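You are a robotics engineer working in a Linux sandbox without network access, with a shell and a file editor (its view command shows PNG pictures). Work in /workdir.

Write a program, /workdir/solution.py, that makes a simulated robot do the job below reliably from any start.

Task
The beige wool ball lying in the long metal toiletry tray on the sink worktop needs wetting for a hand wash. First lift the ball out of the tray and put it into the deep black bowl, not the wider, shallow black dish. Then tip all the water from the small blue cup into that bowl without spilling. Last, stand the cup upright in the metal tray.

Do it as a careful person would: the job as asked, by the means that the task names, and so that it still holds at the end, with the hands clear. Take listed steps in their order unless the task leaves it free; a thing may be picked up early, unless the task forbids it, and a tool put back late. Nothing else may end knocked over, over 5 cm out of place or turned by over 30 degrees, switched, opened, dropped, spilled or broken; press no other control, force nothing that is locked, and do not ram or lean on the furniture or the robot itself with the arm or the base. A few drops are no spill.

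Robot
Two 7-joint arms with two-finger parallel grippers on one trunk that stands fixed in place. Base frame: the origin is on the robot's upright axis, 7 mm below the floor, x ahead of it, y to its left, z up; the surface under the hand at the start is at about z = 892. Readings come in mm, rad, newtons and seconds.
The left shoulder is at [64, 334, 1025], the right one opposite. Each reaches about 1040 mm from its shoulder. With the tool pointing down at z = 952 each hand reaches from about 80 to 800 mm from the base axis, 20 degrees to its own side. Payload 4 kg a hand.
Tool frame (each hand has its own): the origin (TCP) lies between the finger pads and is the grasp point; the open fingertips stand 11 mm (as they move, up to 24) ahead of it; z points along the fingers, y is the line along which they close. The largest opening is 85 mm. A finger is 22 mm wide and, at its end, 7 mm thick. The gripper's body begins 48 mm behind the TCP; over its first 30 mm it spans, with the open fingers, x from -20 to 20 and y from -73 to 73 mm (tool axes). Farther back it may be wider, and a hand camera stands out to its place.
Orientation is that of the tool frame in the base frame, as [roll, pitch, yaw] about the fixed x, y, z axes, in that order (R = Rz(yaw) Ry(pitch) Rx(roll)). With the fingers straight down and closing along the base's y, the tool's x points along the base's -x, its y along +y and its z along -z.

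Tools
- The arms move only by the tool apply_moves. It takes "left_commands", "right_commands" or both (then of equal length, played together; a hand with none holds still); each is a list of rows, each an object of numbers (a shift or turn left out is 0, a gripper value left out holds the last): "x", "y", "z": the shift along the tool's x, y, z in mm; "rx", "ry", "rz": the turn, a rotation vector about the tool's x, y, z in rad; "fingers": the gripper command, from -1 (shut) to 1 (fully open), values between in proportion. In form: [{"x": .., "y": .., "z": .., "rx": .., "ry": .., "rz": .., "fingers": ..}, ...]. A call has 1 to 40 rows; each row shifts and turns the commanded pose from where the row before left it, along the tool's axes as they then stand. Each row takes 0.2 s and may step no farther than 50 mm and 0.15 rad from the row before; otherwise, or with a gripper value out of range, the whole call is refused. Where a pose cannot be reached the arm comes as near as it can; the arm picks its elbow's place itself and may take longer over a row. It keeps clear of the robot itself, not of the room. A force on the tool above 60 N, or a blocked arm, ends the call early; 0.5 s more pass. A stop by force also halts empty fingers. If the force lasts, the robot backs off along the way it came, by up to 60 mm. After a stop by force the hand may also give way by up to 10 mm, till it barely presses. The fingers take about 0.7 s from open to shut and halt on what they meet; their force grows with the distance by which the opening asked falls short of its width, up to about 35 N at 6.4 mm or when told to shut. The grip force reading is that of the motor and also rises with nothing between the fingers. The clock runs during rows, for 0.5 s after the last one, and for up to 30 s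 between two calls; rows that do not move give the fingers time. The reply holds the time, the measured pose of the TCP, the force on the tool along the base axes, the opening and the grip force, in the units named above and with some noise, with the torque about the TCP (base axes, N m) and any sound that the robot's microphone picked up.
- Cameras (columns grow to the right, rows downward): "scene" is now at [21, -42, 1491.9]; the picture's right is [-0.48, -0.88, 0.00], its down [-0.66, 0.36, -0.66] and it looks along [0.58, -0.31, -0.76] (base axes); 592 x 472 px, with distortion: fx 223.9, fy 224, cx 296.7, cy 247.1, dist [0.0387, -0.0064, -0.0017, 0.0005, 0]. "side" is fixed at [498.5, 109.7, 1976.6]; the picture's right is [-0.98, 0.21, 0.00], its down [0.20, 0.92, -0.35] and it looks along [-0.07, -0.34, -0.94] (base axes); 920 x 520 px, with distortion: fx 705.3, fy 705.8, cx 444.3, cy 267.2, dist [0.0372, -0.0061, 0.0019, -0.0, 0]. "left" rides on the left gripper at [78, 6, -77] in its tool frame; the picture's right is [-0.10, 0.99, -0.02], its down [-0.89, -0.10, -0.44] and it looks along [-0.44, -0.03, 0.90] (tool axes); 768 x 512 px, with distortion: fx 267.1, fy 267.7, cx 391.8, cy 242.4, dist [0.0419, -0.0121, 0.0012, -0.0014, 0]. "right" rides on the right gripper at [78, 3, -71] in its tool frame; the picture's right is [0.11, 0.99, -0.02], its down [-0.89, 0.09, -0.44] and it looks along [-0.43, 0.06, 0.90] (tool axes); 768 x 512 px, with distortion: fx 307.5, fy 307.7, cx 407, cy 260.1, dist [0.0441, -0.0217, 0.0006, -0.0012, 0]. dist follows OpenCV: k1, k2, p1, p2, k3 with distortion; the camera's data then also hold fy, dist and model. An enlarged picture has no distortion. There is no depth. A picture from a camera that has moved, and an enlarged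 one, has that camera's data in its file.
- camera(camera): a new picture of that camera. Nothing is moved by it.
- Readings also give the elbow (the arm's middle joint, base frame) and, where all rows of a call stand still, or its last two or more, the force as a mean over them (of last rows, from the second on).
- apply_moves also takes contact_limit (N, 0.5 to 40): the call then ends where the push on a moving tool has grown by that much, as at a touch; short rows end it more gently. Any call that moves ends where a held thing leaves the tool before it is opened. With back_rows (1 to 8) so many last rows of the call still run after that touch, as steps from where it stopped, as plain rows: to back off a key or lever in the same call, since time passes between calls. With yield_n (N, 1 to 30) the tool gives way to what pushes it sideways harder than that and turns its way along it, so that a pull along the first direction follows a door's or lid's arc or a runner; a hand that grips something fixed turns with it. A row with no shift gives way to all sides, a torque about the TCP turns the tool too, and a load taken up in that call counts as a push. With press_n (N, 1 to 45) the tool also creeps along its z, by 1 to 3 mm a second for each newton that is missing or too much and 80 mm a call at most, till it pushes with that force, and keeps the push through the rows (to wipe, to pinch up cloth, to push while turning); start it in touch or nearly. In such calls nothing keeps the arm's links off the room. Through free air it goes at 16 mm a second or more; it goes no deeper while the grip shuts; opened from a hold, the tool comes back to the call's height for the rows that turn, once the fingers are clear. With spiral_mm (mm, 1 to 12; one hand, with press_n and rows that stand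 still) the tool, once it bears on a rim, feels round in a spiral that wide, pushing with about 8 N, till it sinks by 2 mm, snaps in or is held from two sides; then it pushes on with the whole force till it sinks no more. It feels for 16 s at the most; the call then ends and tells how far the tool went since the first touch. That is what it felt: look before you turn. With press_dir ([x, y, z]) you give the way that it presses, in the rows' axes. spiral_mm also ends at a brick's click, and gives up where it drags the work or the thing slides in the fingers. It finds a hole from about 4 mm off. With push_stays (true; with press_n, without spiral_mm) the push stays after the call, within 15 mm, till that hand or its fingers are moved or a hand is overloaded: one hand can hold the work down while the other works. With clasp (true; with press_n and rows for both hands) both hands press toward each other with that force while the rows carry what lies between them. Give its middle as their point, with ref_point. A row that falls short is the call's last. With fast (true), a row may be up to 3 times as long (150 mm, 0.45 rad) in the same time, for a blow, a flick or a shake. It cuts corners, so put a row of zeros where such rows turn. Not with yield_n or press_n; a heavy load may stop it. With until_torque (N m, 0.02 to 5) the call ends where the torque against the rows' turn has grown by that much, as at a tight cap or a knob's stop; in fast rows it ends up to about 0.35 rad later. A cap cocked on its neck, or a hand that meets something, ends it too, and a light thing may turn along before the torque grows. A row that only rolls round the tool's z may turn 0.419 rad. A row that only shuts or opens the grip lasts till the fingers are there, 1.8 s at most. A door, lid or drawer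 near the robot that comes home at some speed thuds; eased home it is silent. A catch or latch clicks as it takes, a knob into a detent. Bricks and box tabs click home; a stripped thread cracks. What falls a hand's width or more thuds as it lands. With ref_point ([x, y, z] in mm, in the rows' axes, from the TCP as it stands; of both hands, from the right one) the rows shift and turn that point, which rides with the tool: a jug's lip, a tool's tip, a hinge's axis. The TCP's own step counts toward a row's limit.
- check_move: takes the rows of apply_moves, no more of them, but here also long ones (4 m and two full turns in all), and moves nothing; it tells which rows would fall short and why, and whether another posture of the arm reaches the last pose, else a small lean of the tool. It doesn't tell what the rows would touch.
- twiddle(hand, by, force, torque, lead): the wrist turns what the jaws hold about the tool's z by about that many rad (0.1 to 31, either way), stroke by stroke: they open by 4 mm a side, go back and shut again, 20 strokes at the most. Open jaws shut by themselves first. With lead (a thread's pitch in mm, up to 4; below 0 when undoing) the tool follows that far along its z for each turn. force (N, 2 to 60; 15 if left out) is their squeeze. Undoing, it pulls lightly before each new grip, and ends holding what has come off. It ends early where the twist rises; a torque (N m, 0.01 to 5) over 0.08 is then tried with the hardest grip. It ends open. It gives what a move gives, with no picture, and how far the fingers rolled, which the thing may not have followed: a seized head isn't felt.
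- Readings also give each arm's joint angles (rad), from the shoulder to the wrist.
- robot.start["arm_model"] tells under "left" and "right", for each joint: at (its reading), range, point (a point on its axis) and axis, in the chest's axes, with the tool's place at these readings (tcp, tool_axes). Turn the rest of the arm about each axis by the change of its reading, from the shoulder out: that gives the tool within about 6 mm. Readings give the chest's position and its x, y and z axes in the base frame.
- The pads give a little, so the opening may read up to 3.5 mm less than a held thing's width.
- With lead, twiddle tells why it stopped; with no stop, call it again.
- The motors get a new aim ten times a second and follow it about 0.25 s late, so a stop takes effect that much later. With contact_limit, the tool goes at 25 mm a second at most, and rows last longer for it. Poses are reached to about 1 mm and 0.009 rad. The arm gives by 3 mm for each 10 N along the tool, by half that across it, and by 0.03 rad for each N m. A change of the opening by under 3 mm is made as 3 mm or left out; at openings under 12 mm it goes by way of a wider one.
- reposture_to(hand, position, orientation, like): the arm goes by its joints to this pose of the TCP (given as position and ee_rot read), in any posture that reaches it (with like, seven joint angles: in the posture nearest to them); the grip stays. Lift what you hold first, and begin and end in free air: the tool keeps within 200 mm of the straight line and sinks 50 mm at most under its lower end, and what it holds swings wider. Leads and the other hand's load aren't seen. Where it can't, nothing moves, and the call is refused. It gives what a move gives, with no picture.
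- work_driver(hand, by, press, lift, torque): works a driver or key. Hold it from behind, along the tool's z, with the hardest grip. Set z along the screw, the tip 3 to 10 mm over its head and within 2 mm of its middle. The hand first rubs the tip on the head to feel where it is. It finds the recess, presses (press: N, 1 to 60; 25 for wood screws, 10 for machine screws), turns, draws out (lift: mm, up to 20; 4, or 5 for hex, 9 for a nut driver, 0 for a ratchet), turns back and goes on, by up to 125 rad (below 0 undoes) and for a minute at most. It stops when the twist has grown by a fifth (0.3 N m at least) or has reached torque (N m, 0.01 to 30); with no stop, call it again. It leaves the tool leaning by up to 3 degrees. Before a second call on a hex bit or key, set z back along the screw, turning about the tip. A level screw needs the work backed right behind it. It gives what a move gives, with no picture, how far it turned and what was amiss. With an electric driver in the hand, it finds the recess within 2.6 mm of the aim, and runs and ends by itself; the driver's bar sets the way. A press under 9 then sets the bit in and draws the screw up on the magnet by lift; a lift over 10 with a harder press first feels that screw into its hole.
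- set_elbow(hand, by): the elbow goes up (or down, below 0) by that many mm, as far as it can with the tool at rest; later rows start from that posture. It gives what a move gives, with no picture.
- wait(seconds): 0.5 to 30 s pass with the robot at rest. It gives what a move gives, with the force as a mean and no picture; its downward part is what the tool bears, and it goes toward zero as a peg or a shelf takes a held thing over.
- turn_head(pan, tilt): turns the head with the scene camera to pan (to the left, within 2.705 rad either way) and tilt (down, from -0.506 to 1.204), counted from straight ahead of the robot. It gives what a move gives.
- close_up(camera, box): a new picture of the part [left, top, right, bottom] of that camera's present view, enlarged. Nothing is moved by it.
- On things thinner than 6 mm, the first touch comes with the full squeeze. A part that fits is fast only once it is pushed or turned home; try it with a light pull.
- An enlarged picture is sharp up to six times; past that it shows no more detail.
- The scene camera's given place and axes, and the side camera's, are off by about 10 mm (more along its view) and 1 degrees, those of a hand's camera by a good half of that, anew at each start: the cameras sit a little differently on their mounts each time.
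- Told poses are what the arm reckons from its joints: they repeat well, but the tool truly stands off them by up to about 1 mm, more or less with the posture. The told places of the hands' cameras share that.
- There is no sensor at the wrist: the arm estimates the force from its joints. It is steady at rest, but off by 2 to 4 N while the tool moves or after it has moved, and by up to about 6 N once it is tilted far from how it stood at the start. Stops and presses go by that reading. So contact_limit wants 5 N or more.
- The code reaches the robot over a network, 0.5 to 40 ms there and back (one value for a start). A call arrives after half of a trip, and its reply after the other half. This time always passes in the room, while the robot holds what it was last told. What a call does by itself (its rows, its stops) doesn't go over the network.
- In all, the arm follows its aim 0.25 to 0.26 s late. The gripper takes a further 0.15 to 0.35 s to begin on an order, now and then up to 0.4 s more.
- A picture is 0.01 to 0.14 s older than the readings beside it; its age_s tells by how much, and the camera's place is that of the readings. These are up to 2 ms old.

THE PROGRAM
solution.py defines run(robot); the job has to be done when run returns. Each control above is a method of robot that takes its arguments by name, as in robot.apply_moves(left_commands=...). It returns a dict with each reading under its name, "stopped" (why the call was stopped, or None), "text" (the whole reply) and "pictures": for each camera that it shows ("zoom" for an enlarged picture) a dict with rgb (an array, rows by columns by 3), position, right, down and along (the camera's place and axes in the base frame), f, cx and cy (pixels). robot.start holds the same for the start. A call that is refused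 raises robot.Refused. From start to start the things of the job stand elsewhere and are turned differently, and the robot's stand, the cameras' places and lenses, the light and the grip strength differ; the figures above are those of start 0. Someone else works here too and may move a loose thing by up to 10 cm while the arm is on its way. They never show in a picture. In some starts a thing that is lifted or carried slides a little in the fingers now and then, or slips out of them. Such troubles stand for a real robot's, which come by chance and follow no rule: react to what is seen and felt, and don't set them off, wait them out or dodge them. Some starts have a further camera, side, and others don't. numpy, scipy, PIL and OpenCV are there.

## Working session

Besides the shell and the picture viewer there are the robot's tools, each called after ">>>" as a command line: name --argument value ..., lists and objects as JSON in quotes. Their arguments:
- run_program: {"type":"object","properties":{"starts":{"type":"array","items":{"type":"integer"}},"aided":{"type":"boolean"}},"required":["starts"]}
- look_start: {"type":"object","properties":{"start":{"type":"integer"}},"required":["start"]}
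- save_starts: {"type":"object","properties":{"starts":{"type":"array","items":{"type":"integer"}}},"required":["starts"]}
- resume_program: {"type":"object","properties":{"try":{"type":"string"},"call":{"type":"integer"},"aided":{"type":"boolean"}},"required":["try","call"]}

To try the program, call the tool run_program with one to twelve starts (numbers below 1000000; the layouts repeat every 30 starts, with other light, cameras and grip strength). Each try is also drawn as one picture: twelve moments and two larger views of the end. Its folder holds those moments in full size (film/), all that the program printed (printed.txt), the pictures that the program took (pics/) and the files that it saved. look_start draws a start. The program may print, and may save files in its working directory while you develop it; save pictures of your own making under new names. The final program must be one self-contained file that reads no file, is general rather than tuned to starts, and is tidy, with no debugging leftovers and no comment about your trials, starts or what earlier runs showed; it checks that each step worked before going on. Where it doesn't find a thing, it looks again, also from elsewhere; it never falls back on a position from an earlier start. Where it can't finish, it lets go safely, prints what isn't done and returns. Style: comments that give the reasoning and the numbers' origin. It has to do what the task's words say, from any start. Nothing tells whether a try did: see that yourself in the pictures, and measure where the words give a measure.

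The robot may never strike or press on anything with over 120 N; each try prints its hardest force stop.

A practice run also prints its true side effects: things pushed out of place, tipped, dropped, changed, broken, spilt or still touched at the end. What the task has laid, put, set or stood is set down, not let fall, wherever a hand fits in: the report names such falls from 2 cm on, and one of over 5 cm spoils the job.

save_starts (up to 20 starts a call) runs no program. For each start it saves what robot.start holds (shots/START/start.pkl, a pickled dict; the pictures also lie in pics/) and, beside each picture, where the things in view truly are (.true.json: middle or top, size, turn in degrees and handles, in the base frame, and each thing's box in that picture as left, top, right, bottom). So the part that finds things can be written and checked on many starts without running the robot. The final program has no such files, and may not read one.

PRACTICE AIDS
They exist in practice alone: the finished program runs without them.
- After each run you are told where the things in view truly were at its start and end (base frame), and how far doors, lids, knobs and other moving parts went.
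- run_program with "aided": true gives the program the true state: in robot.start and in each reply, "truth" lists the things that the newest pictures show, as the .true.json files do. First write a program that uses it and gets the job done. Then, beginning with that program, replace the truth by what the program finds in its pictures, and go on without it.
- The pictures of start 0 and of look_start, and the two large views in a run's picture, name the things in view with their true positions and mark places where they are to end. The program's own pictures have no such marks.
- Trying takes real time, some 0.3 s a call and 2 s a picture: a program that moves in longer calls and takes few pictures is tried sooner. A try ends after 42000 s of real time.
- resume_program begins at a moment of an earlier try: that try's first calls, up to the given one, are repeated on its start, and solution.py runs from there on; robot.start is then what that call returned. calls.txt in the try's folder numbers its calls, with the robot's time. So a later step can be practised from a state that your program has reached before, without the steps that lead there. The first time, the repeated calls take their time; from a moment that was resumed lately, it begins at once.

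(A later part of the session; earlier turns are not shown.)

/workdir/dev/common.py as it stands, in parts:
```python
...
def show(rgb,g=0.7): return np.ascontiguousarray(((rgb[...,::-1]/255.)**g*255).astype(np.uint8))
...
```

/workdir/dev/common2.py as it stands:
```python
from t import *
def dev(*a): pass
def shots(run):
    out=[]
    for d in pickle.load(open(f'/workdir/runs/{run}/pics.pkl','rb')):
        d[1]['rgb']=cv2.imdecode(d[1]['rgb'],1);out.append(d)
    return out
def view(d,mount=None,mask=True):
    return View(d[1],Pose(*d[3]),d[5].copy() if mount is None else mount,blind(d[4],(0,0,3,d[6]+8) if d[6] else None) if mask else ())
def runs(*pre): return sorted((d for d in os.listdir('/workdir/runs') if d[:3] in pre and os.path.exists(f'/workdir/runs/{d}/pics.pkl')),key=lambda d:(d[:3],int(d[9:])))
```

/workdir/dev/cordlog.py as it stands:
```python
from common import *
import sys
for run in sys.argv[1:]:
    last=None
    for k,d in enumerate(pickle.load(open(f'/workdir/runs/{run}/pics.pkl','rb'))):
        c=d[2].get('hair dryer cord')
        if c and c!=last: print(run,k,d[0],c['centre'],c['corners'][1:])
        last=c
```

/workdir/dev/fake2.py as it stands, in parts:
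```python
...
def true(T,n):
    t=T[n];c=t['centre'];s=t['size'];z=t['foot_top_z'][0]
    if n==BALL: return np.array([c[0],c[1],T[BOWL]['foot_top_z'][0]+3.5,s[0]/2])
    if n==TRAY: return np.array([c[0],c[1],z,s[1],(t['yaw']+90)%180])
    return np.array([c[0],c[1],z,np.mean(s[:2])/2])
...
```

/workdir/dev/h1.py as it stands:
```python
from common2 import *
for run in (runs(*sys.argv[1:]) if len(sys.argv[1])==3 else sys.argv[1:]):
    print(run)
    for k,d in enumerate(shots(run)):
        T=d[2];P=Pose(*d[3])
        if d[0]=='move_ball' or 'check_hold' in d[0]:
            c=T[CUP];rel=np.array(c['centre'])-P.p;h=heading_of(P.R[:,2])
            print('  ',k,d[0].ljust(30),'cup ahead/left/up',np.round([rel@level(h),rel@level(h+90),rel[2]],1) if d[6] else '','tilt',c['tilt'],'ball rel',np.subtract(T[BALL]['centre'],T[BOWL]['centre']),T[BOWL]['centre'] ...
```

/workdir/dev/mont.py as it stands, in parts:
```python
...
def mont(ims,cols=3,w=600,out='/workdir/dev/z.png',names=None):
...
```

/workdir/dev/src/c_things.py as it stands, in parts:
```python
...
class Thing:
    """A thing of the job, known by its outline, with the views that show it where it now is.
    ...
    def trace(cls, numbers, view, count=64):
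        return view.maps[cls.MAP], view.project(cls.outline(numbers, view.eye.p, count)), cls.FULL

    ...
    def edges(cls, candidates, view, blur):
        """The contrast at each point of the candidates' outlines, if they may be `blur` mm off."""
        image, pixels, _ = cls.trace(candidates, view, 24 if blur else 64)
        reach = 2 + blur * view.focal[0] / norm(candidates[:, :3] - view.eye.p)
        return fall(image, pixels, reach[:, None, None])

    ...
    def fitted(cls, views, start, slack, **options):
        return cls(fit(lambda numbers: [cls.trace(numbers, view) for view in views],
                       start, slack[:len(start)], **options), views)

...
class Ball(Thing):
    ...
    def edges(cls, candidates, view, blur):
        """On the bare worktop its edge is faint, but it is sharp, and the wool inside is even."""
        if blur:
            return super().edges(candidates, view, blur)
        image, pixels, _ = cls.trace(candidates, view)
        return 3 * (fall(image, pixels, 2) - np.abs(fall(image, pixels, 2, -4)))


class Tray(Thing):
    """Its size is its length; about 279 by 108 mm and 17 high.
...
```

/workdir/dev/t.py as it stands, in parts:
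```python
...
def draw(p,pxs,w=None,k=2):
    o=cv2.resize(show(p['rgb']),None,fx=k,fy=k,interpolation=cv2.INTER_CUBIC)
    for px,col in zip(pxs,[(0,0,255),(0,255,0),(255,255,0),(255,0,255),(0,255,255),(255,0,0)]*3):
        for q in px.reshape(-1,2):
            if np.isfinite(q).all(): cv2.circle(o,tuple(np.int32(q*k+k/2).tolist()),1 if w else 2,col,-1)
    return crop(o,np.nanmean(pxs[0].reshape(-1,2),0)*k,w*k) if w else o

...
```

>>> run_program --starts '[33,36,42,15,2,8,13,19]' --aided true

```text
start 33: the program ran to its end; ended at 130 s after 64 calls; force stops 0; side effects: none; picture: runs/026_start33/film.png
truly, at the start (base frame, mm): wool dryer ball middle [899.0, -170.0, 988.0], turned 29.0 degrees; black bowl middle [539.0, -401.0, 993.0], turned 171.0 degrees; detergent cup middle [553.0, -196.0, 965.0], turned -2.0 degrees; silver tray middle [901.0, -246.0, 958.0], turned -175.0 degrees; hair dryer cord middle [412.0, -377.0, 975.0]; hair drawer middle [506.0, -298.0, 814.0], slid to 0.0 (shut 0.0, open 384.0); hair dryer stand middle [757.0, -343.0, 1242.0], turned -175.0 degrees
truly, at the end (base frame, mm): wool dryer ball middle [532.0, -429.0, 990.0], turned -35.0 degrees; black bowl middle [539.0, -401.0, 993.0], turned 171.0 degrees; detergent cup middle [899.0, -174.0, 969.0], turned 34.0 degrees; silver tray middle [902.0, -246.0, 958.0], turned -175.0 degrees; hair dryer stand middle [757.0, -343.0, 1242.0], turned -175.0 degrees; faucet spout middle [826.0, 212.0, 1054.0], turned to 0.0 degrees (shut -40.0, open 40.0); hair oil bottle middle [896.0, -277.0, 1027.0], turned -105.0 degrees; hair dryer cord middle [412.0, -377.0, 975.0]; cold tap middle [892.0, 160.0, 992.0], turned to 0.0 degrees (shut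 0.0, open 120.0); hand cream tube middle [916.0, -337.0, 1055.0], turned -120.0 degrees
truly, parts that move: hair drawer slides from 0 (shut) to 384 (open) mm: 0 at the start, 0 to 0 on the way, 0 at the end; faucet spout turns from -40 (shut) to 40 (open) degrees: 0 at the start, 0 to 0 on the way, 0 at the end; cold tap turns from 0 (shut) to 120 (open) degrees: 0 at the start, 0 to 0 on the way, 0 at the end; washing machine power button slides from 0 (shut) to 4 (open) mm: -0 at the start, -0 to -0 on the way, -0 at the end; hot tap turns from 0 (shut) to 120 (open) degrees: 0 at the start, 0 to 0 on the way, 0 at the end
The job is done.

start 36: the program ran to its end; ended at 161 s after 94 calls; force stops 0; side effects: none; picture: runs/026_start36/film.png
truly, at the start (base frame, mm): wool dryer ball middle [937.0, -70.0, 1014.0], turned 0.0 degrees; black bowl middle [575.0, -333.0, 1019.0], turned 15.0 degrees; detergent cup middle [398.0, -146.0, 990.0], turned -118.0 degrees; silver tray middle [946.0, -166.0, 984.0], turned -171.0 degrees; hair dryer cord middle [452.0, -302.0, 1000.0]; hair drawer middle [546.0, -220.0, 836.0], slid to 0.0 (shut 0.0, open 393.0); hair dryer stand middle [804.0, -262.0, 1274.0], turned -174.0 degrees
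truly, at the end (base frame, mm): wool dryer ball middle [569.0, -340.0, 1016.0], turned -49.0 degrees; black bowl middle [575.0, -333.0, 1019.0], turned 15.0 degrees; detergent cup middle [938.0, -91.0, 995.0], turned -87.0 degrees; silver tray middle [946.0, -166.0, 984.0], turned -171.0 degrees; hair dryer stand middle [804.0, -262.0, 1274.0], turned -174.0 degrees; hair dryer cord middle [452.0, -302.0, 1000.0]; hair drawer middle [546.0, -220.0, 836.0], slid to 0.0 (shut 0.0, open 393.0); hair oil bottle middle [943.0, -199.0, 1051.0], turned -101.0 degrees; hand cream tube middle [967.0, -259.0, 1073.0], turned -116.0 degrees
truly, parts that move: hair drawer slides from 0 (shut) to 393 (open) mm: 0 at the start, 0 to 0 on the way, 0 at the end; faucet spout turns from -40 (shut) to 40 (open) degrees: 0 at the start, 0 to 0 on the way, 0 at the end; cold tap turns from 0 (shut) to 120 (open) degrees: 0 at the start, 0 to 0 on the way, 0 at the end
Trouble: the ball isn't in the hand
Trouble: a move was stopped: stopped in row 5 (right hand): the held thing left the tool; the commanded pose is now the measured one
The job is done.

start 42: the program ran to its end; ended at 128 s after 64 calls; force stops 0; side effects: none; picture: runs/026_start42/film.png
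truly, at the start (base frame, mm): wool dryer ball middle [840.0, -195.0, 985.0], turned 103.0 degrees; black bowl middle [452.0, -407.0, 990.0], turned -64.0 degrees; detergent cup middle [281.0, -203.0, 961.0], turned -50.0 degrees; silver tray middle [850.0, -292.0, 955.0], turned -179.0 degrees; hair dryer cord middle [344.0, -388.0, 971.0]; hair drawer middle [445.0, -316.0, 809.0], slid to 0.0 (shut 0.0, open 388.0); hair dryer stand middle [693.0, -380.0, 1241.0], turned -179.0 degrees
truly, at the end (base frame, mm): wool dryer ball middle [442.0, -418.0, 986.0], turned 43.0 degrees; black bowl middle [452.0, -407.0, 990.0], turned -64.0 degrees; detergent cup middle [855.0, -222.0, 965.0], turned -35.0 degrees; silver tray middle [850.0, -292.0, 955.0], turned -179.0 degrees; faucet spout middle [805.0, 174.0, 1051.0], turned to 0.0 degrees (shut -40.0, open 40.0); hair dryer stand middle [693.0, -380.0, 1241.0], turned -179.0 degrees; hair oil bottle middle [842.0, -323.0, 1023.0], turned -109.0 degrees; cold tap middle [868.0, 116.0, 989.0], turned to 0.0 degrees (shut 0.0, open 120.0); hand cream tube middle [858.0, -385.0, 1051.0], turned -124.0 degrees
truly, parts that move: hair drawer slides from 0 (shut) to 388 (open) mm: 0 at the start, 0 to 0 on the way, 0 at the end; faucet spout turns from -40 (shut) to 40 (open) degrees: 0 at the start, 0 to 0 on the way, 0 at the end; cold tap turns from 0 (shut) to 120 (open) degrees: 0 at the start, 0 to 0 on the way, 0 at the end; hot tap turns from 0 (shut) to 120 (open) degrees: 0 at the start, 0 to 0 on the way, 0 at the end; washing machine power button slides from 0 (shut) to 4 (open) mm: -0 at the start, -0 to -0 on the way, -0 at the end
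The job is done.

start 15: the program ran to its end; ended at 116 s after 64 calls; force stops 0; side effects: none; picture: runs/026_start15/film.png
truly, at the start (base frame, mm): wool dryer ball middle [788.0, -222.0, 894.0], turned -164.0 degrees; black bowl middle [434.0, -328.0, 898.0], turned -23.0 degrees; detergent cup middle [364.0, -160.0, 873.0], turned -98.0 degrees; silver tray middle [801.0, -300.0, 866.0], turned 178.0 degrees; hair dryer cord middle [342.0, -359.0, 881.0]; hair dryer switch middle [634.0, -369.0, 1415.0], slid to 0.0 (shut 0.0, open 22.0); hair dryer stand middle [659.0, -370.0, 1126.0], turned 177.0 degrees; hair dryer middle [671.0, -361.0, 1411.0], turned 160.0 degrees; washing machine power button middle [603.0, -703.0, 994.0], slid to -0.0 (shut 0.0, open 4.0); faucet spout middle [788.0, 124.0, 954.0], turned to 0.0 degrees (shut -40.0, open 40.0); curling iron middle [553.0, -760.0, 1394.0], turned 178.0 degrees
truly, at the end (base frame, mm): wool dryer ball middle [430.0, -339.0, 895.0], turned 144.0 degrees; black bowl middle [434.0, -328.0, 898.0], turned -23.0 degrees; detergent cup middle [808.0, -236.0, 876.0], turned -63.0 degrees; silver tray middle [801.0, -300.0, 866.0], turned 177.0 degrees; hair dryer middle [671.0, -361.0, 1411.0], turned 160.0 degrees; hair dryer switch middle [634.0, -369.0, 1415.0], slid to 0.0 (shut 0.0, open 22.0); faucet spout middle [788.0, 124.0, 954.0], turned to 0.0 degrees (shut -40.0, open 40.0); hair dryer stand middle [659.0, -370.0, 1126.0], turned 177.0 degrees; cold tap middle [842.0, 69.0, 897.0], turned to 0.0 degrees (shut 0.0, open 120.0); hair oil bottle middle [793.0, -327.0, 930.0], turned -113.0 degrees
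truly, parts that move: hair dryer switch slides from 0 (shut) to 22 (open) mm: 0 at the start, 0 to 0 on the way, 0 at the end; washing machine power button slides from 0 (shut) to 4 (open) mm: -0 at the start, -0 to -0 on the way, -0 at the end; faucet spout turns from -40 (shut) to 40 (open) degrees: 0 at the start, 0 to 0 on the way, 0 at the end; cold tap turns from 0 (shut) to 120 (open) degrees: 0 at the start, 0 to 0 on the way, 0 at the end; hot tap turns from 0 (shut) to 120 (open) degrees: 0 at the start, 0 to 0 on the way, 0 at the end; hair drawer slides from 0 (shut) to 351 (open) mm: 0 at the start, 0 to 0 on the way, 0 at the end
The job is done.

start 2: the program ran to its end; ended at 128 s after 64 calls; force stops 0; side effects: none; picture: runs/026_start2/film.png
truly, at the start (base frame, mm): wool dryer ball middle [905.0, -157.0, 990.0], turned -88.0 degrees; black bowl middle [594.0, -202.0, 995.0], turned -179.0 degrees; detergent cup middle [417.0, -111.0, 967.0], turned 97.0 degrees; silver tray middle [916.0, -234.0, 960.0], turned -179.0 degrees; hair dryer cord middle [418.0, -327.0, 977.0]; hair drawer middle [518.0, -256.0, 816.0], slid to 0.0 (shut 0.0, open 384.0); hair dryer stand middle [764.0, -320.0, 1244.0], turned -179.0 degrees
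truly, at the end (base frame, mm): wool dryer ball middle [606.0, -219.0, 991.0], turned -125.0 degrees; black bowl middle [594.0, -202.0, 995.0], turned -179.0 degrees; detergent cup middle [915.0, -161.0, 971.0], turned 119.0 degrees; silver tray middle [916.0, -234.0, 960.0], turned -179.0 degrees; hair dryer stand middle [764.0, -320.0, 1244.0], turned -179.0 degrees; hair dryer cord middle [418.0, -327.0, 977.0]; hair oil bottle middle [909.0, -265.0, 1025.0], turned -109.0 degrees; hair drawer middle [518.0, -256.0, 816.0], slid to 0.0 (shut 0.0, open 384.0); faucet spout middle [876.0, 229.0, 1056.0], turned to 0.0 degrees (shut -40.0, open 40.0); hand cream tube middle [924.0, -326.0, 1044.0], turned -124.0 degrees
truly, parts that move: hair drawer slides from 0 (shut) to 384 (open) mm: 0 at the start, 0 to 0 on the way, 0 at the end; faucet spout turns from -40 (shut) to 40 (open) degrees: 0 at the start, 0 to 0 on the way, 0 at the end; cold tap turns from 0 (shut) to 120 (open) degrees: 0 at the start, 0 to 0 on the way, 0 at the end; hot tap turns from 0 (shut) to 120 (open) degrees: 0 at the start, 0 to 0 on the way, 0 at the end
The job is done.

start 8: the program ran to its end; ended at 137 s after 77 calls; force stops 0; side effects: none; picture: runs/026_start8/film.png
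truly, at the start (base frame, mm): wool dryer ball middle [873.0, -67.0, 1013.0], turned 66.0 degrees; black bowl middle [563.0, -138.0, 1018.0], turned -174.0 degrees; detergent cup middle [347.0, -124.0, 989.0], turned 165.0 degrees; silver tray middle [896.0, -143.0, 982.0], turned -173.0 degrees; hair dryer cord middle [397.0, -284.0, 999.0]; hair drawer middle [491.0, -201.0, 835.0], slid to 0.0 (shut 0.0, open 393.0); hair dryer stand middle [749.0, -241.0, 1273.0], turned -174.0 degrees; faucet spout middle [806.0, 329.0, 1080.0], turned to 0.0 degrees (shut -40.0, open 40.0)
truly, at the end (base frame, mm): wool dryer ball middle [573.0, -170.0, 1014.0], turned 15.0 degrees; black bowl middle [563.0, -138.0, 1018.0], turned -174.0 degrees; detergent cup middle [890.0, -70.0, 993.0], turned -160.0 degrees; silver tray middle [896.0, -143.0, 982.0], turned -173.0 degrees; hair dryer stand middle [749.0, -241.0, 1273.0], turned -174.0 degrees; hair oil bottle middle [891.0, -175.0, 1054.0], turned -103.0 degrees; hair dryer cord middle [397.0, -284.0, 999.0]; hand cream tube middle [914.0, -236.0, 1079.0], turned -118.0 degrees; hair drawer middle [491.0, -201.0, 835.0], slid to 0.0 (shut 0.0, open 393.0)
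truly, parts that move: hair drawer slides from 0 (shut) to 393 (open) mm: 0 at the start, 0 to 0 on the way, 0 at the end; faucet spout turns from -40 (shut) to 40 (open) degrees: 0 at the start, 0 to 0 on the way, 0 at the end; cold tap turns from 0 (shut) to 120 (open) degrees: 0 at the start, 0 to 0 on the way, 0 at the end
Trouble: a move was stopped: stopped in row 6 (right hand): the held thing left the tool; the commanded pose is now the measured one
The job is done.

start 13: the program ran to its end; ended at 144 s after 79 calls; force stops 0; side effects: spilled 5 ml or g; something was spilt; picture: runs/026_start13/film.png
truly, at the start (base frame, mm): wool dryer ball middle [780.0, -111.0, 924.0], turned -11.0 degrees; black bowl middle [457.0, -203.0, 928.0], turned -90.0 degrees; detergent cup middle [272.0, -229.0, 902.0], turned 30.0 degrees; silver tray middle [801.0, -182.0, 895.0], turned -175.0 degrees; hair dryer cord middle [338.0, -308.0, 911.0]; hair dryer switch middle [638.0, -281.0, 1462.0], slid to 0.0 (shut 0.0, open 23.0); hair dryer stand middle [663.0, -280.0, 1163.0], turned -176.0 degrees; hair dryer middle [674.0, -269.0, 1457.0], turned 167.0 degrees
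truly, at the end (base frame, mm): wool dryer ball middle [455.0, -228.0, 925.0], turned -81.0 degrees; black bowl middle [457.0, -203.0, 928.0], turned -90.0 degrees; detergent cup middle [795.0, -113.0, 906.0], turned 74.0 degrees; silver tray middle [801.0, -182.0, 895.0], turned -175.0 degrees; hair dryer stand middle [663.0, -280.0, 1163.0], turned -176.0 degrees; hair dryer middle [674.0, -269.0, 1457.0], turned 167.0 degrees; hair dryer switch middle [638.0, -281.0, 1462.0], slid to 0.0 (shut 0.0, open 23.0); hair oil bottle middle [796.0, -212.0, 961.0], turned -105.0 degrees; hand cream tube middle [814.0, -268.0, 975.0], turned -120.0 degrees; faucet spout middle [734.0, 242.0, 986.0], turned to 0.0 degrees (shut -40.0, open 40.0); cold tap middle [795.0, 193.0, 927.0], turned to 0.0 degrees (shut 0.0, open 120.0)
truly, parts that move: hair dryer switch slides from 0 (shut) to 23 (open) mm: 0 at the start, 0 to 0 on the way, 0 at the end; faucet spout turns from -40 (shut) to 40 (open) degrees: 0 at the start, 0 to 0 on the way, 0 at the end; cold tap turns from 0 (shut) to 120 (open) degrees: 0 at the start, 0 to 0 on the way, 0 at the end; hot tap turns from 0 (shut) to 120 (open) degrees: 0 at the start, 0 to 0 on the way, 0 at the end; hair drawer slides from 0 (shut) to 361 (open) mm: 0 at the start, 0 to 0 on the way, 0 at the end
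Trouble: a move was stopped: stopped in row 9 (right hand): the held thing left the tool; the commanded pose is now the measured one
The job is done.

start 19: the program ran to its end; ended at 133 s after 79 calls; force stops 0; side effects: none; picture: runs/026_start19/film.png
truly, at the start (base frame, mm): wool dryer ball middle [773.0, -155.0, 902.0], turned -18.0 degrees; black bowl middle [456.0, -240.0, 906.0], turned 9.0 degrees; detergent cup middle [292.0, -272.0, 880.0], turned -171.0 degrees; silver tray middle [792.0, -245.0, 874.0], turned -176.0 degrees; hair dryer cord middle [339.0, -350.0, 889.0]; hair dryer switch middle [631.0, -334.0, 1425.0], slid to 0.0 (shut 0.0, open 23.0); hair dryer stand middle [656.0, -333.0, 1134.0], turned -178.0 degrees; hair dryer middle [667.0, -323.0, 1421.0], turned 165.0 degrees; curling iron middle [585.0, -731.0, 1404.0], turned -177.0 degrees; washing machine power button middle [629.0, -671.0, 1002.0], slid to -0.0 (shut 0.0, open 4.0)
truly, at the end (base frame, mm): wool dryer ball middle [449.0, -265.0, 902.0], turned -100.0 degrees; black bowl middle [456.0, -240.0, 906.0], turned 9.0 degrees; detergent cup middle [791.0, -179.0, 884.0], turned -107.0 degrees; silver tray middle [792.0, -245.0, 874.0], turned -176.0 degrees; hair dryer middle [667.0, -323.0, 1421.0], turned 165.0 degrees; hair dryer switch middle [631.0, -334.0, 1425.0], slid to 0.0 (shut 0.0, open 23.0); hair dryer stand middle [656.0, -333.0, 1134.0], turned -178.0 degrees; faucet spout middle [742.0, 172.0, 962.0], turned to 0.0 degrees (shut -40.0, open 40.0); hair oil bottle middle [787.0, -274.0, 940.0], turned -106.0 degrees; cold tap middle [800.0, 122.0, 905.0], turned to 0.0 degrees (shut 0.0, open 120.0); hand cream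 tube middle [803.0, -329.0, 961.0], turned -121.0 degrees
truly, parts that move: hair dryer switch slides from 0 (shut) to 23 (open) mm: 0 at the start, 0 to 0 on the way, 0 at the end; washing machine power button slides from 0 (shut) to 4 (open) mm: -0 at the start, -0 to -0 on the way, -0 at the end; faucet spout turns from -40 (shut) to 40 (open) degrees: 0 at the start, 0 to 0 on the way, 0 at the end; cold tap turns from 0 (shut) to 120 (open) degrees: 0 at the start, 0 to 0 on the way, 0 at the end; hot tap turns from 0 (shut) to 120 (open) degrees: 0 at the start, 0 to 0 on the way, 0 at the end; hair drawer slides from 0 (shut) to 352 (open) mm: 0 at the start, 0 to 0 on the way, 0 at the end
Trouble: the cup has slid down in the fingers
The job is done.
```

```bash
cd /workdir/dev; sed -n '/== move_ball/,$p' ../runs/026_start13/log.txt | cut -c1-170; python3 h1.py 026_start13; sed -n '38,52p' ../runs/026_start13/calls.txt | cut -c1-200; python3 - <<'E'
from common2 import *
D=shots('026_start13');mont([show(d[1]['rgb']) for d in D[12:21]],3,600,names=[f'{k+12} {d[0]}' for k,d in enumerate(D[12:21])])
for d in D[12:17]: print(d[2][CUP])
E
```

```text
== move_ball True t 70.2 cpu 2.1 top 885.8116451371841
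  plan: #3 of 8/12 cost 0.3 head -80 tilt 55 room [ 34. 132. 332.  62. 124.  74.] play 0.27 miss 0.0 travel 1.5
10 pour.pick_up.approach 73.6 w 85.0 0.1 F [ 1.2  1.  -0.8] p [ 264. -192. 1042.]
  track cup stayed 0.96 [0.1 0.4 0.  0. ] moved 0.96 [0.1 0.4 0.  0. ] false 0.14 err [-0.2  1.3 -1.6]
  plan: #0 of 1/1 cost 0.1 head -80 tilt 55 room [ 34. 277. 531.  63. 123.  73.] play 0.31 miss 0.0 travel 0.6
11 pour.pick_up 75.5 w 85.0 0.0 F [1.  0.4 0.2] p [ 268. -203.  953.]
  track cup stayed 0.82 [0.9 0.1 0.  0. ] moved 0.82 [0.9 0.1 0.  0. ] false 0.17 err [-0.1  1.3 -1.6]
12 pour.pick_up 80.9 w 66.3 27.4 F [1.3 0.6 0.9] p [ 272. -224.  911.]
13 pour.pick_up.check_hold 82.7 w 66.3 27.0 F [ 0.   2.2 -2.1] p [ 271. -224.  936.]
  in hand [ 0.2 -0.1 -0.6] bare -0.48
  plan: #60 of 60/84 cost -0.1 head -30 tilt 55 room [ 13.  86. 324.  79.  76.  66.] play 0.34 miss 0.0 travel 6.3
TROUBLE a move was stopped: stopped in row 9 (right hand): the held thing left the tool; the commanded pose is now the measured one
14 pour.find_again 90.5 w 85.0 0.0 F [ 2.   1.  -1.2] p [ 267. -180. 1078.]
  track cup stayed 0.54 [  -9.1  -18.5 -113.9    0. ] moved 0.88 [ -10.8  -21.7 -113.9    0. ] false 0.14 err [-0.9  0.3 -0.7]
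  plan: #4 of 8/12 cost 0.4 head -70 tilt 55 room [ 49. 291. 534.  46. 111.  65.] play 0.21 miss 0.0 travel 0.9
15 pour.pick_up.approach 93.1 w 85.0 0.0 F [0.5 1.3 1. ] p [ 252. -203. 1043.]
  track cup stayed 0.93 [0.3 0.  0.  0. ] moved 0.93 [0.3 0.  0.  0. ] false 0.16 err [-0.7  0.3 -0.7]
  plan: #0 of 1/1 cost 0.1 head -70 tilt 55 room [ 49. 292. 547.  46. 112.  66.] play 0.26 miss 0.0 travel 0.6
16 pour.pick_up 94.9 w 85.0 0.2 F [0.  1.5 1.1] p [ 257. -214.  955.]
  track cup stayed 0.96 [-0.  0.  0.  0.] moved 0.96 [-0.  0.  0.  0.] false 0.15 err [-0.7  0.3 -0.7]
17 pour.pick_up 99.7 w 68.6 23.5 F [1.2 1.7 0.9] p [ 264. -235.  910.]
18 pour.pick_up.check_hold 101.5 w 68.6 23.5 F [ 1.4  0.3 -0.7] p [ 264. -234.  936.]
  in hand [-0.2 -0.3 -0.3] bare -0.21
  plan: #60 of 60/84 cost -0.1 head -30 tilt 55 room [ 12.  85. 324.  67.  76.  66.] play 0.33 miss 0.0 travel 6.3
19 pour.approach.check_hold 107.8 w 68.6 23.7 F [-1.1  1.  -1.1] p [ 326. -126. 1025.]
  in hand [ 0.5  0.1 -0.2] bare -0.17
20 pour.approach 107.8 w 68.6 23.7 F [-1.1  1.  -1.1] p [ 326. -126. 1025.]
  track bowl stayed 0.76 [ 0.1 -1.   0.   0. ] moved 0.76 [ 0.1 -1.   0.   0. ] false 0.25 err [-0.5  1.  -0.1]
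  plan: #0 of 12/12 cost -0.4 head -30 tilt 46 room [ 12.  85. 324. 100.  76.  90.] play 0.34 miss 0.0 travel 5.2
   drop inside beside [-14.  36.  30.]
21 pour.check_hold 126.0 w 68.6 23.7 F [ 0.1 -0.5  0.5] p [ 326. -128. 1024.]
  in hand [ 0.2  0.2 -0.6] bare 0.43
== pour True t 126.0 cpu 4.3 top 886.2518869421584
  plan: #3 of 10/13 cost 0.4 head -25 tilt 55 room [ 53.  32.  34. 152.  69.  48.] play 0.42 miss 0.0 travel 2.1
22 stand_cup.approach.check_hold 129.7 w 68.6 22.7 F [-1.2  0.1  0.4] p [ 580.  -13. 1030.]
  in hand [-0.   0.1 -0.9] bare 1.18
23 stand_cup.approach 129.7 w 68.6 22.7 F [-1.2  0.1  0.4] p [ 580.  -13. 1030.]
  track tray stayed 0.29 [ 4.4 -3.1  0.9  0.  -0.9] moved 0.37 [ 3.8 -2.3  0.9  0.   0.8] false 0.25 err [ 4.  -1.1 -0.2]
  plan: #0 of 1/1 cost 0.2 head -25 tilt 55 room [ 96.  33.  33. 173. 137.  95.] play 1.03 miss 0.0 travel 0.9
24 stand_cup.check_hold 135.9 w 67.9 27.1 F [-0.9  0.9  1.2] p [ 794. -113.  915.]
  in hand [-1.2  0.6  0.9] bare 1.24
25 stand_cup 141.1 w 85.0 0.1 F [ 0.2  0.3 -1.1] p [ 735.  -85. 1030.]
  track cup stayed 0.84 [ 1.2 -0.7 -4.1  0. ] moved 0.84 [ 1.2 -0.7 -4.1  0. ] false 0.29 err [ 3.3 -2.1 -4.6]
== stand_cup True t 141.1 cpu 0.6 top 886.2518869421584
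== step_back True t 144.0 cpu 0.0 top 886.2518869421584
026_start13
   9 move_ball                      cup ahead/left/up  tilt 0 ball rel [ -1. -25.  -3.] [457.0, -203.0, 928.0]
   13 pour.pick_up.check_hold        cup ahead/left/up [ 4.8  0.2 -9.5] tilt 0 ball rel [ -1. -25.  -3.] [457.0, -203.0, 928.0]
   18 pour.pick_up.check_hold        cup ahead/left/up [ 3.1 -0.  -8.5] tilt 0 ball rel [ -1. -25.  -3.] [457.0, -203.0, 928.0]
   19 pour.approach.check_hold       cup ahead/left/up [ 3.7 -0.1 -8.6] tilt 0 ball rel [ -1. -25.  -3.] [457.0, -203.0, 928.0]
   21 pour.check_hold                cup ahead/left/up [ 3.6  0.4 -9. ] tilt 0 ball rel [ -2. -25.  -3.] [457.0, -203.0, 928.0]
   22 stand_cup.approach.check_hold  cup ahead/left/up [ 3.5  0.4 -8.5] tilt 0 ball rel [ -2. -25.  -3.] [457.0, -203.0, 928.0]
   24 stand_cup.check_hold           cup ahead/left/up [ 2.2  0.6 -8.6] tilt 0 ball rel [ -2. -25.  -2.] [457.0, -203.0, 928.0]
38 75.5 s apply_moves
39 75.5 s camera
40 78.8 s apply_moves
41 80.9 s apply_moves
42 80.9 s camera
43 82.7 s apply_moves
44 82.7 s camera
45 86.0 s apply_moves
46 87.3 s apply_moves
47 89.2 s apply_moves
48 90.5 s apply_moves
49 90.5 s camera
50 91.5 s set_elbow
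51 93.1 s apply_moves
52 93.1 s camera
{'name': 'detergent cup', 'centre': [272.0, -229.0, 902.0], 'size': [70.0, 66.0, 30.0], 'yaw': 30.0, 'tilt': 0, 'foot_top_z': [887.0, 917.0]}
{'name': 'detergent cup', 'centre': [272.0, -229.0, 927.0], 'size': [70.0, 66.0, 30.0], 'yaw': 30.0, 'tilt': 0, 'foot_top_z': [912.0, 942.0]}
{'name': 'detergent cup', 'centre': [266.0, -238.0, 902.0], 'size': [70.0, 66.0, 30.0], 'yaw': 25.0, 'tilt': 0, 'foot_top_z': [887.0, 917.0]}
{'name': 'detergent cup', 'centre': [266.0, -238.0, 902.0], 'size': [70.0, 66.0, 30.0], 'yaw': 25.0, 'tilt': 0, 'foot_top_z': [887.0, 917.0]}
{'name': 'detergent cup', 'centre': [266.0, -238.0, 902.0], 'size': [70.0, 66.0, 30.0], 'yaw': 25.0, 'tilt': 0, 'foot_top_z': [887.0, 917.0]}
```

View /workdir/dev/z.png

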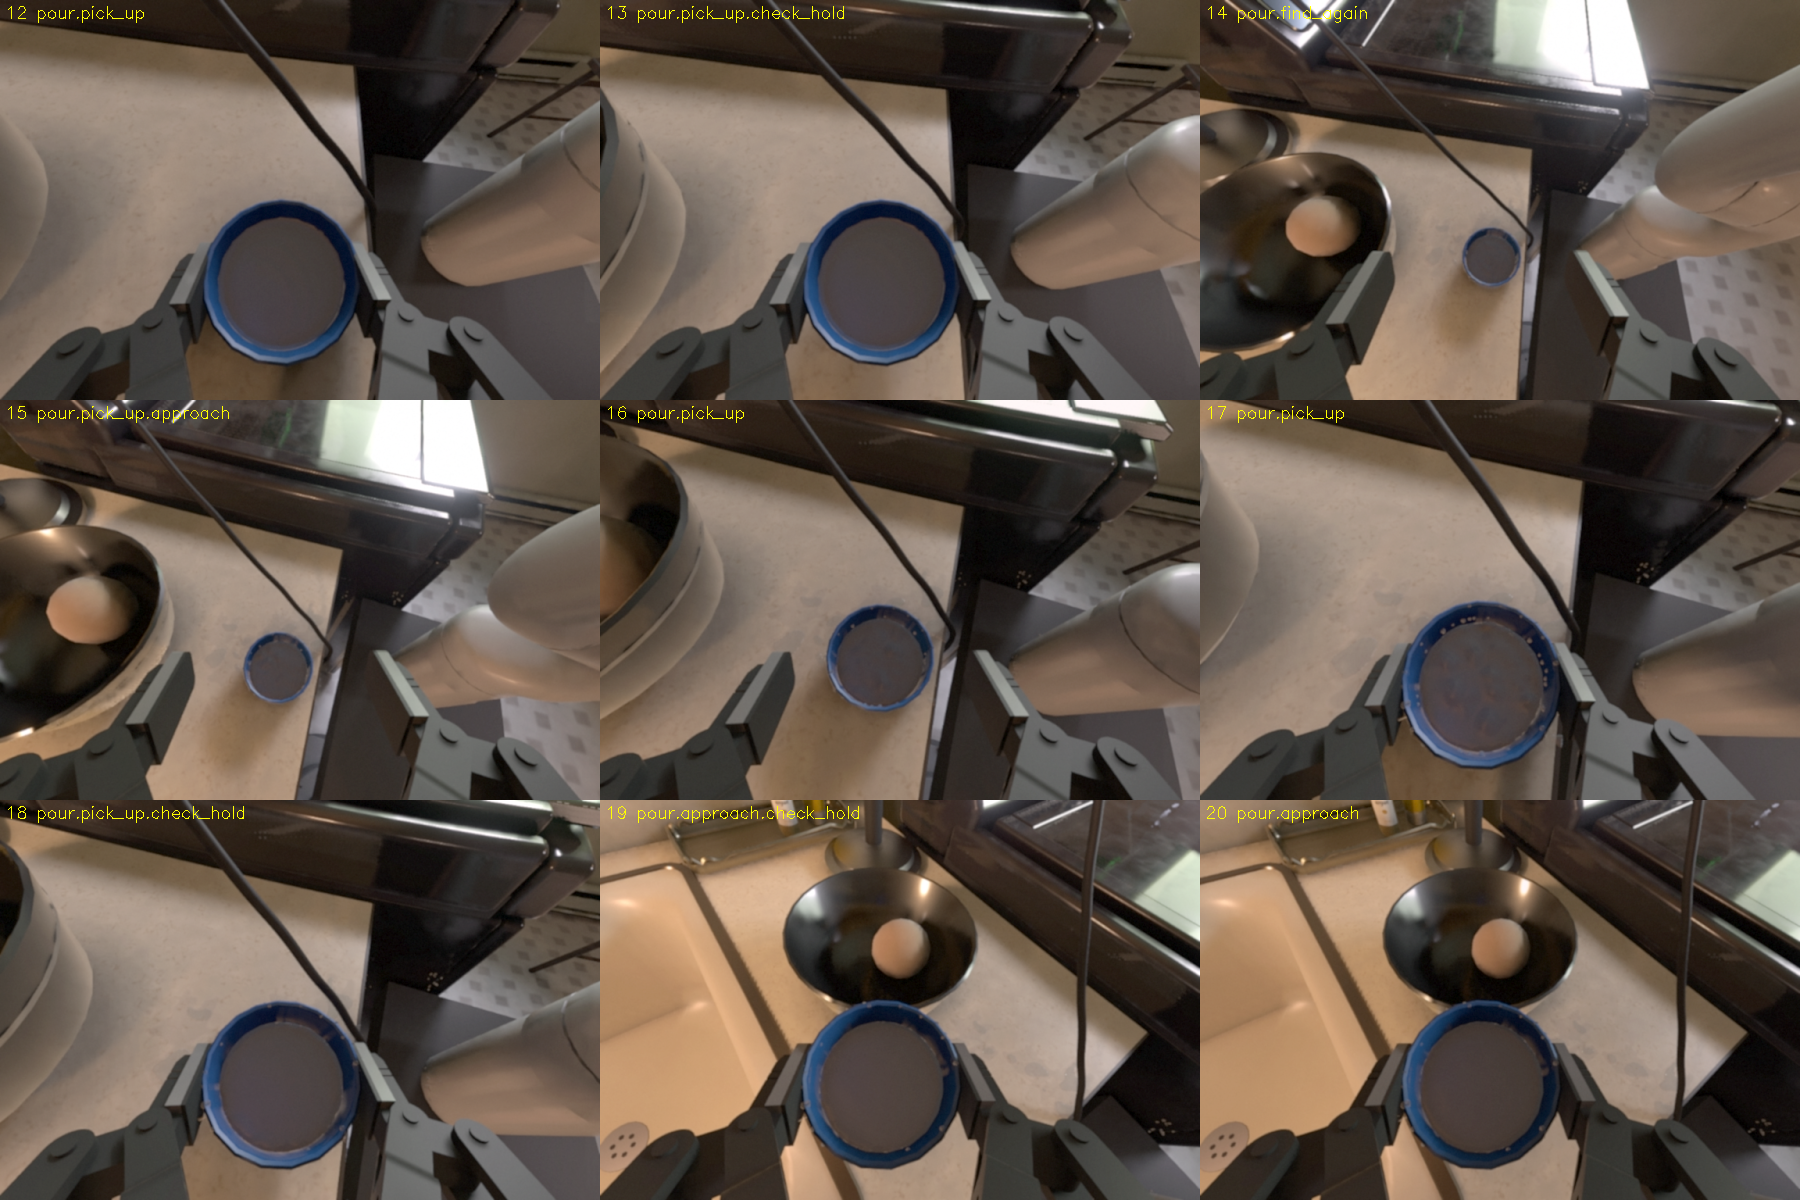

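```bash
cd /workdir/dev && for s in 36 8 19; do echo "=== $s"; grep -B5 -A3 TROUBLE ../runs/026_start$s/log.txt | cut -c1-150; done; echo; grep -h "track tray" ../runs/026*/log.txt | cut -c1-150; grep -h "drop inside" ../runs/026*/log.txt | tr '\n' ' '; python3 cordlog.py 026_start33 026_start36 026_start42 026_start15 | cut -c1-80
```

```text
=== 36
6 move_ball.pick_up.approach 40.2 w 85.2 0.0 F [-0.7  2.5  1.1] p [ 884.  -68. 1129.]
  track ball stayed 1.00 [-0.5 -0.7  0.   0. ] moved 1.00 [-0.5 -0.7  0.   0. ] false 0.43 err [ 0.2  1.  -1.5]
  plan: #0 of 1/1 cost 0.2 head 0 tilt 50 room [116.  37.  33. 101. 267. 353. 123.] play 0.41 miss 0.0 travel 0.5
7 move_ball.pick_up 42.1 w 85.2 0.1 F [-1.5  2.1  1.1] p [ 899.  -68. 1061.]
  track ball stayed 0.97 [-0.1 -0.6  0.   0. ] moved 0.97 [-0.1 -0.6  0.   0. ] false 0.29 err [ 0.1  0.8 -1.5]
TROUBLE the ball isn't in the hand
8 move_ball.find_again 55.0 w 85.2 0.0 F [-1.7  2.3  0.2] p [ 907.  -70. 1133.]
  track ball stayed 1.00 [  3.3  -0.4 -27.1   0. ] moved 1.00 [  3.3  -0.4 -27.1   0. ] false 0.50 err [-0.5  0.6 -1.1]
  plan: #76 of 15/96 cost 1.4 head 0 tilt 50 room [111.  36.  30.  98. 267. 357. 117.] play 0.16 miss 0.0 travel 0.9
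--
  track cup stayed 0.92 [-0.5 -0.   0.   0. ] moved 0.92 [-0.5 -0.   0.   0. ] false 0.13 err [-0.4  0.4  0.5]
15 pour.pick_up 98.9 w 72.5 33.7 F [-0.8 -0.7 -1.2] p [ 394. -142.  999.]
16 pour.pick_up.check_hold 100.8 w 72.5 32.8 F [-1.6  0.5 -1.3] p [ 395. -142. 1024.]
  in hand [-0.3 -0.  -0.6] bare 0.29
  plan: #26 of 35/84 cost 5.7 head -75 tilt 55 room [ 14.  41. 304.  23. 168. 113.] play 0.19 miss 0.0 travel 5.0
TROUBLE a move was stopped: stopped in row 5 (right hand): the held thing left the tool; the commanded pose is now the measured one
17 pour.find_again 106.6 w 85.2 0.1 F [-0.6 -0.4 -1. ] p [ 374. -117. 1132.]
  track cup stayed 0.95 [ -3.8   1.2 -69.9   0. ] moved 0.95 [ -3.8   1.2 -69.9   0. ] false 0.13 err [-1.   1.   0.6]
  plan: #6 of 8/12 cost 0.1 head -50 tilt 55 room [160. 302. 553. 122. 148.  96.] play 0.25 miss 0.0 travel 0.5
=== 8
6 move_ball.pick_up.approach 40.3 w 85.2 0.1 F [-0.4  2.  -2.6] p [ 827.  -57. 1132.]
  track ball stayed 0.92 [-1.9 -1.5  0.   0. ] moved 0.92 [-1.9 -1.5  0.   0. ] false 0.47 err [ 2.5 -0.6 -1.9]
  plan: #0 of 1/1 cost 0.1 head -10 tilt 45 room [ 84.  27.  61. 101. 266. 325. 140.] play 0.47 miss 0.0 travel 0.4
7 move_ball.pick_up 42.0 w 85.2 0.1 F [-0.6  2.  -0.4] p [ 841.  -61. 1064.]
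  track ball stayed 0.94 [-1.4 -1.5  0.   0. ] moved 0.94 [-1.4 -1.5  0.   0. ] false 0.30 err [ 1.6 -1.5 -1.9]
TROUBLE a move was stopped: stopped in row 6 (right hand): the held thing left the tool; the commanded pose is now the measured one
8 move_ball.find_again 55.8 w 85.2 0.0 F [ 1.5  2.1 -1.6] p [ 846.  -64. 1137.]
  track ball stayed 0.89 [  2.2   0.9 -20.1   0. ] moved 0.89 [  2.2   0.9 -20.1   0. ] false 0.53 err [-0.3 -2.3 -1.3]
  plan: #67 of 23/96 cost 0.2 head -10 tilt 45 room [ 85.  27.  60. 100. 265. 326. 139.] play 0.26 miss 0.0 travel 0.7
=== 19
11 pour.pick_up 65.3 w 85.0 0.1 F [ 0.5 -1.5  0.1] p [ 291. -248.  933.]
  track cup stayed 0.80 [0.8 1.9 0.  0. ] moved 0.80 [0.8 1.9 0.  0. ] false 0.17 err [-0.6 -0.4 -0.5]
12 pour.pick_up 70.3 w 66.3 24.3 F [ 0.4 -1.4  0.3] p [ 292. -268.  891.]
13 pour.pick_up.check_hold 72.1 w 65.5 21.6 F [ 0.9 -1.7 -2.4] p [ 292. -267.  915.]
  in hand [  0.4   0.7 -18.7] bare -0.49
TROUBLE the cup has slid down in the fingers
14 pour.find_again 78.7 w 85.0 0.1 F [ 0.8 -1.5 -1.2] p [ 293. -235. 1015.]
  track cup stayed 1.00 [0.4 1.3 0.1 0. ] moved 1.00 [0.4 1.3 0.1 0. ] false 0.15 err [ 0.9 -0.4  0. ]
  plan: #3 of 5/12 cost 1.3 head -80 tilt 55 room [ 14. 245. 492.  53. 179. 121.] play 0.16 miss 0.0 travel 0.8

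  track tray stayed 0.29 [ 4.4 -3.1  0.9  0.  -0.9] moved 0.37 [ 3.8 -2.3  0.9  0.   0.8] false 0.25 err [ 4.  -1.1 -0.2]
  track tray stayed 0.46 [ 2.5 -1.8  0.3  0.   0.5] moved 0.46 [ 2.5 -1.8  0.3  0.   0.5] false 0.29 err [ 4.5 -3.7 -1.8]
  track tray stayed 0.45 [ 4.1 -2.1  0.2  0.   1.2] moved 0.45 [ 4.1 -2.1  0.2  0.   1.2] false 0.30 err [ 4.4 -1.7 -0.2]
  track tray stayed 0.38 [-2.  -0.5  0.6  0.  -0.4] moved 0.41 [12.3 -0.9  0.6  0.   6.4] false 0.26 err [-9.2 -2.8 -1.4]
  track tray stayed 0.37 [-2.4 -1.8  1.   0.  -0.5] moved 0.39 [-2.3 -1.8  1.   0.  -0.6] false 0.18 err [ 3.5 -2.5  2.3]
  track tray stayed 0.34 [-2.1 -3.3  0.6  0.   4.4] moved 0.52 [17.6 -0.5  0.6  0.   2.9] false 0.52 err [ 5.1 -0.3 -0.2]
  track tray stayed 0.43 [-0.3 -0.5  0.   0.   0.5] moved 0.43 [-0.3 -0.5  0.   0.   0.5] false 0.08 err [ 5.2 -0.5 -0.2]
  track tray stayed 0.32 [ 0.3 -1.   0.1  0.  -1.3] moved 0.35 [-12.4  -0.6   0.1   0.    1.8] false 0.24 err [ 5.  -3.8 -0.4]
  track tray stayed 0.25 [-2.9 -2.2  1.2  0.   1.2] moved 0.39 [-1.4 -2.1  1.2  0.  -0.3] false 0.31 err [ 6.1 -2.9  0.5]
   drop inside beside [-14.  36.  30.]    drop inside beside [-6. 29. 23.]    drop inside beside [-18.  35.  35.]    drop inside beside [-13.  30.  31.]    drop inside beside [ 1. 29. 16.]    drop inside beside [-3. 33. 22.]    drop inside beside [ 2. 28. 21.]    drop inside beside [-17.  30.  32.] 026_start33 0 survey.look_round [412.0, -377.0, 975.0] [[713.0, -426.0, 1472.0],
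026_start36 0 survey.look_round [452.0, -302.0, 1000.0] [[761.0, -348.0, 1509.0]
026_start36 24 pour.check_hold [452.0, -302.0, 1000.0] [[760.0, -348.0, 1509.0],
026_start42 0 survey.look_round [344.0, -388.0, 971.0] [[644.0, -460.0, 1473.0],
026_start42 9 move_ball [344.0, -388.0, 971.0] [[643.0, -460.0, 1473.0], [211.0,
026_start15 0 survey.look_round [342.0, -359.0, 881.0] [[609.0, -441.0, 1335.0],
```

```bash
cd /workdir/dev && cat > tr1.py <<'E'
from common2 import *
ims=[]
for run in runs('026'):
    D=shots(run);d=[d for d in D if d[0]=='stand_cup.approach'][0];v=view(d);n=d[7]['tray'];t=true(d[2],TRAY)
    st=Tray.fitted([v],n,(10,10,0,0,3))
    print(run,(n-t).round(1),(st.numbers-t).round(1),d[2][TRAY]['size'],Thing.edges.__func__(Tray,t[None],v,5)[0].round(1))
    ims.append(draw(d[1],[Tray.trace(q,v)[1] for q in (st.numbers,t)],w=300,k=3))
mont(ims[:6],2,900)
E
python3 tr1.py
```

```text
026_start2 [-7.4 -2.8 -2.2 -1.9 -7.1] [-7.9 -3.9 -2.2 -1.9 -7.4] [115.0, 298.0, 18.0] [ 0.5  0.4  0.3  0.6  0.2  0.1  0.6  0.6  0.3  0.4  0.  -0.  -0.2 -0.8  0.8  0.6  0.4  0.6  0.3  0.7  0.5  0.5  0.5  0.3]
026_start8 [ 7.3 -1.2 -1.2 -0.   0.2] [ 6.6 -3.4 -1.2 -0.   0.5] [117.0, 304.0, 19.0] [ 0.5  0.4  0.3  0.5  0.1  0.3  0.4  0.4  0.3  0.3  0.1 -0.   0.2 -0.6  0.7  0.5  0.5  0.5  0.3  0.7  0.4  0.6  0.6  0.5]
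026_start13 [ 1.  -0.3 -1.7 -3.6 -0.4] [ 6.1 -4.3 -1.7 -3.6 -1.3] [108.0, 280.0, 17.0] [ 0.4  0.4  0.3  0.7  0.2  0.2  0.5  0.6  0.3  0.3  0.1  0.   0.  -0.3  0.7  0.6  0.4  0.5  0.   0.5  0.4  0.3  0.2 -0.5]
026_start15 [ 2.7 -2.5 -2.5  0.6  0.5] [ 5.5 -4.4 -2.5  0.6  1. ] [105.0, 272.0, 17.0] [ 0.4  0.3  0.3  0.6  0.2  0.4  0.4  0.7  0.3  0.3  0.1 -0.  -0.  -0.2  0.7  0.5  0.5  0.6  0.1  0.7  0.4  0.4  0.4  0.4]
026_start19 [ 0.7 -0.3 -0.8 -2.9 -1.3] [ 5.  -2.6 -0.8 -2.9 -0.1] [105.0, 272.0, 17.0] [ 0.4  0.5  0.4  0.7  0.4  0.3  0.5  0.6  0.3  0.4  0.2  0.  -0.  -0.2  0.6  0.5  0.3  0.5 -0.3  0.7  0.4  0.4  0.3  0.2]
026_start33 [ 5.7 -1.   1.1 -1.9  0.5] [ 4.3 -3.   1.1 -1.9  0. ] [115.0, 297.0, 18.0] [ 0.4  0.4  0.3  0.6  0.2  0.2  0.3  0.5  0.4  0.4  0.1  0.  -0.  -0.2  0.6  0.5  0.5  0.4  0.   0.8  0.4  0.3  0.4  0.3]
026_start36 [-21.8  -1.5  -0.1  -2.7  -5.3] [-25.6  -3.7  -0.1  -2.7  -5.2] [117.0, 304.0, 19.0] [ 0.4  0.3  0.2  0.4  0.1  0.1  0.5  0.3  0.2  0.3 -0.1 -0.1  1.3  0.   0.6  0.4  0.4  0.5  0.2  0.9  0.5  0.5  0.5  0.5]
026_start42 [ 4.9 -2.8  0.3 -2.6 -0.4] [ 5.1 -3.9  0.3 -2.6 -1.7] [116.0, 300.0, 19.0] [ 0.4  0.4  0.3  0.7  0.2  0.3  0.5  0.5  0.3  0.3  0.2  0.6  0.   0.1  0.7  0.5  0.6  0.6 -0.2  0.5  0.3  0.3  0.3  0.3]
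```

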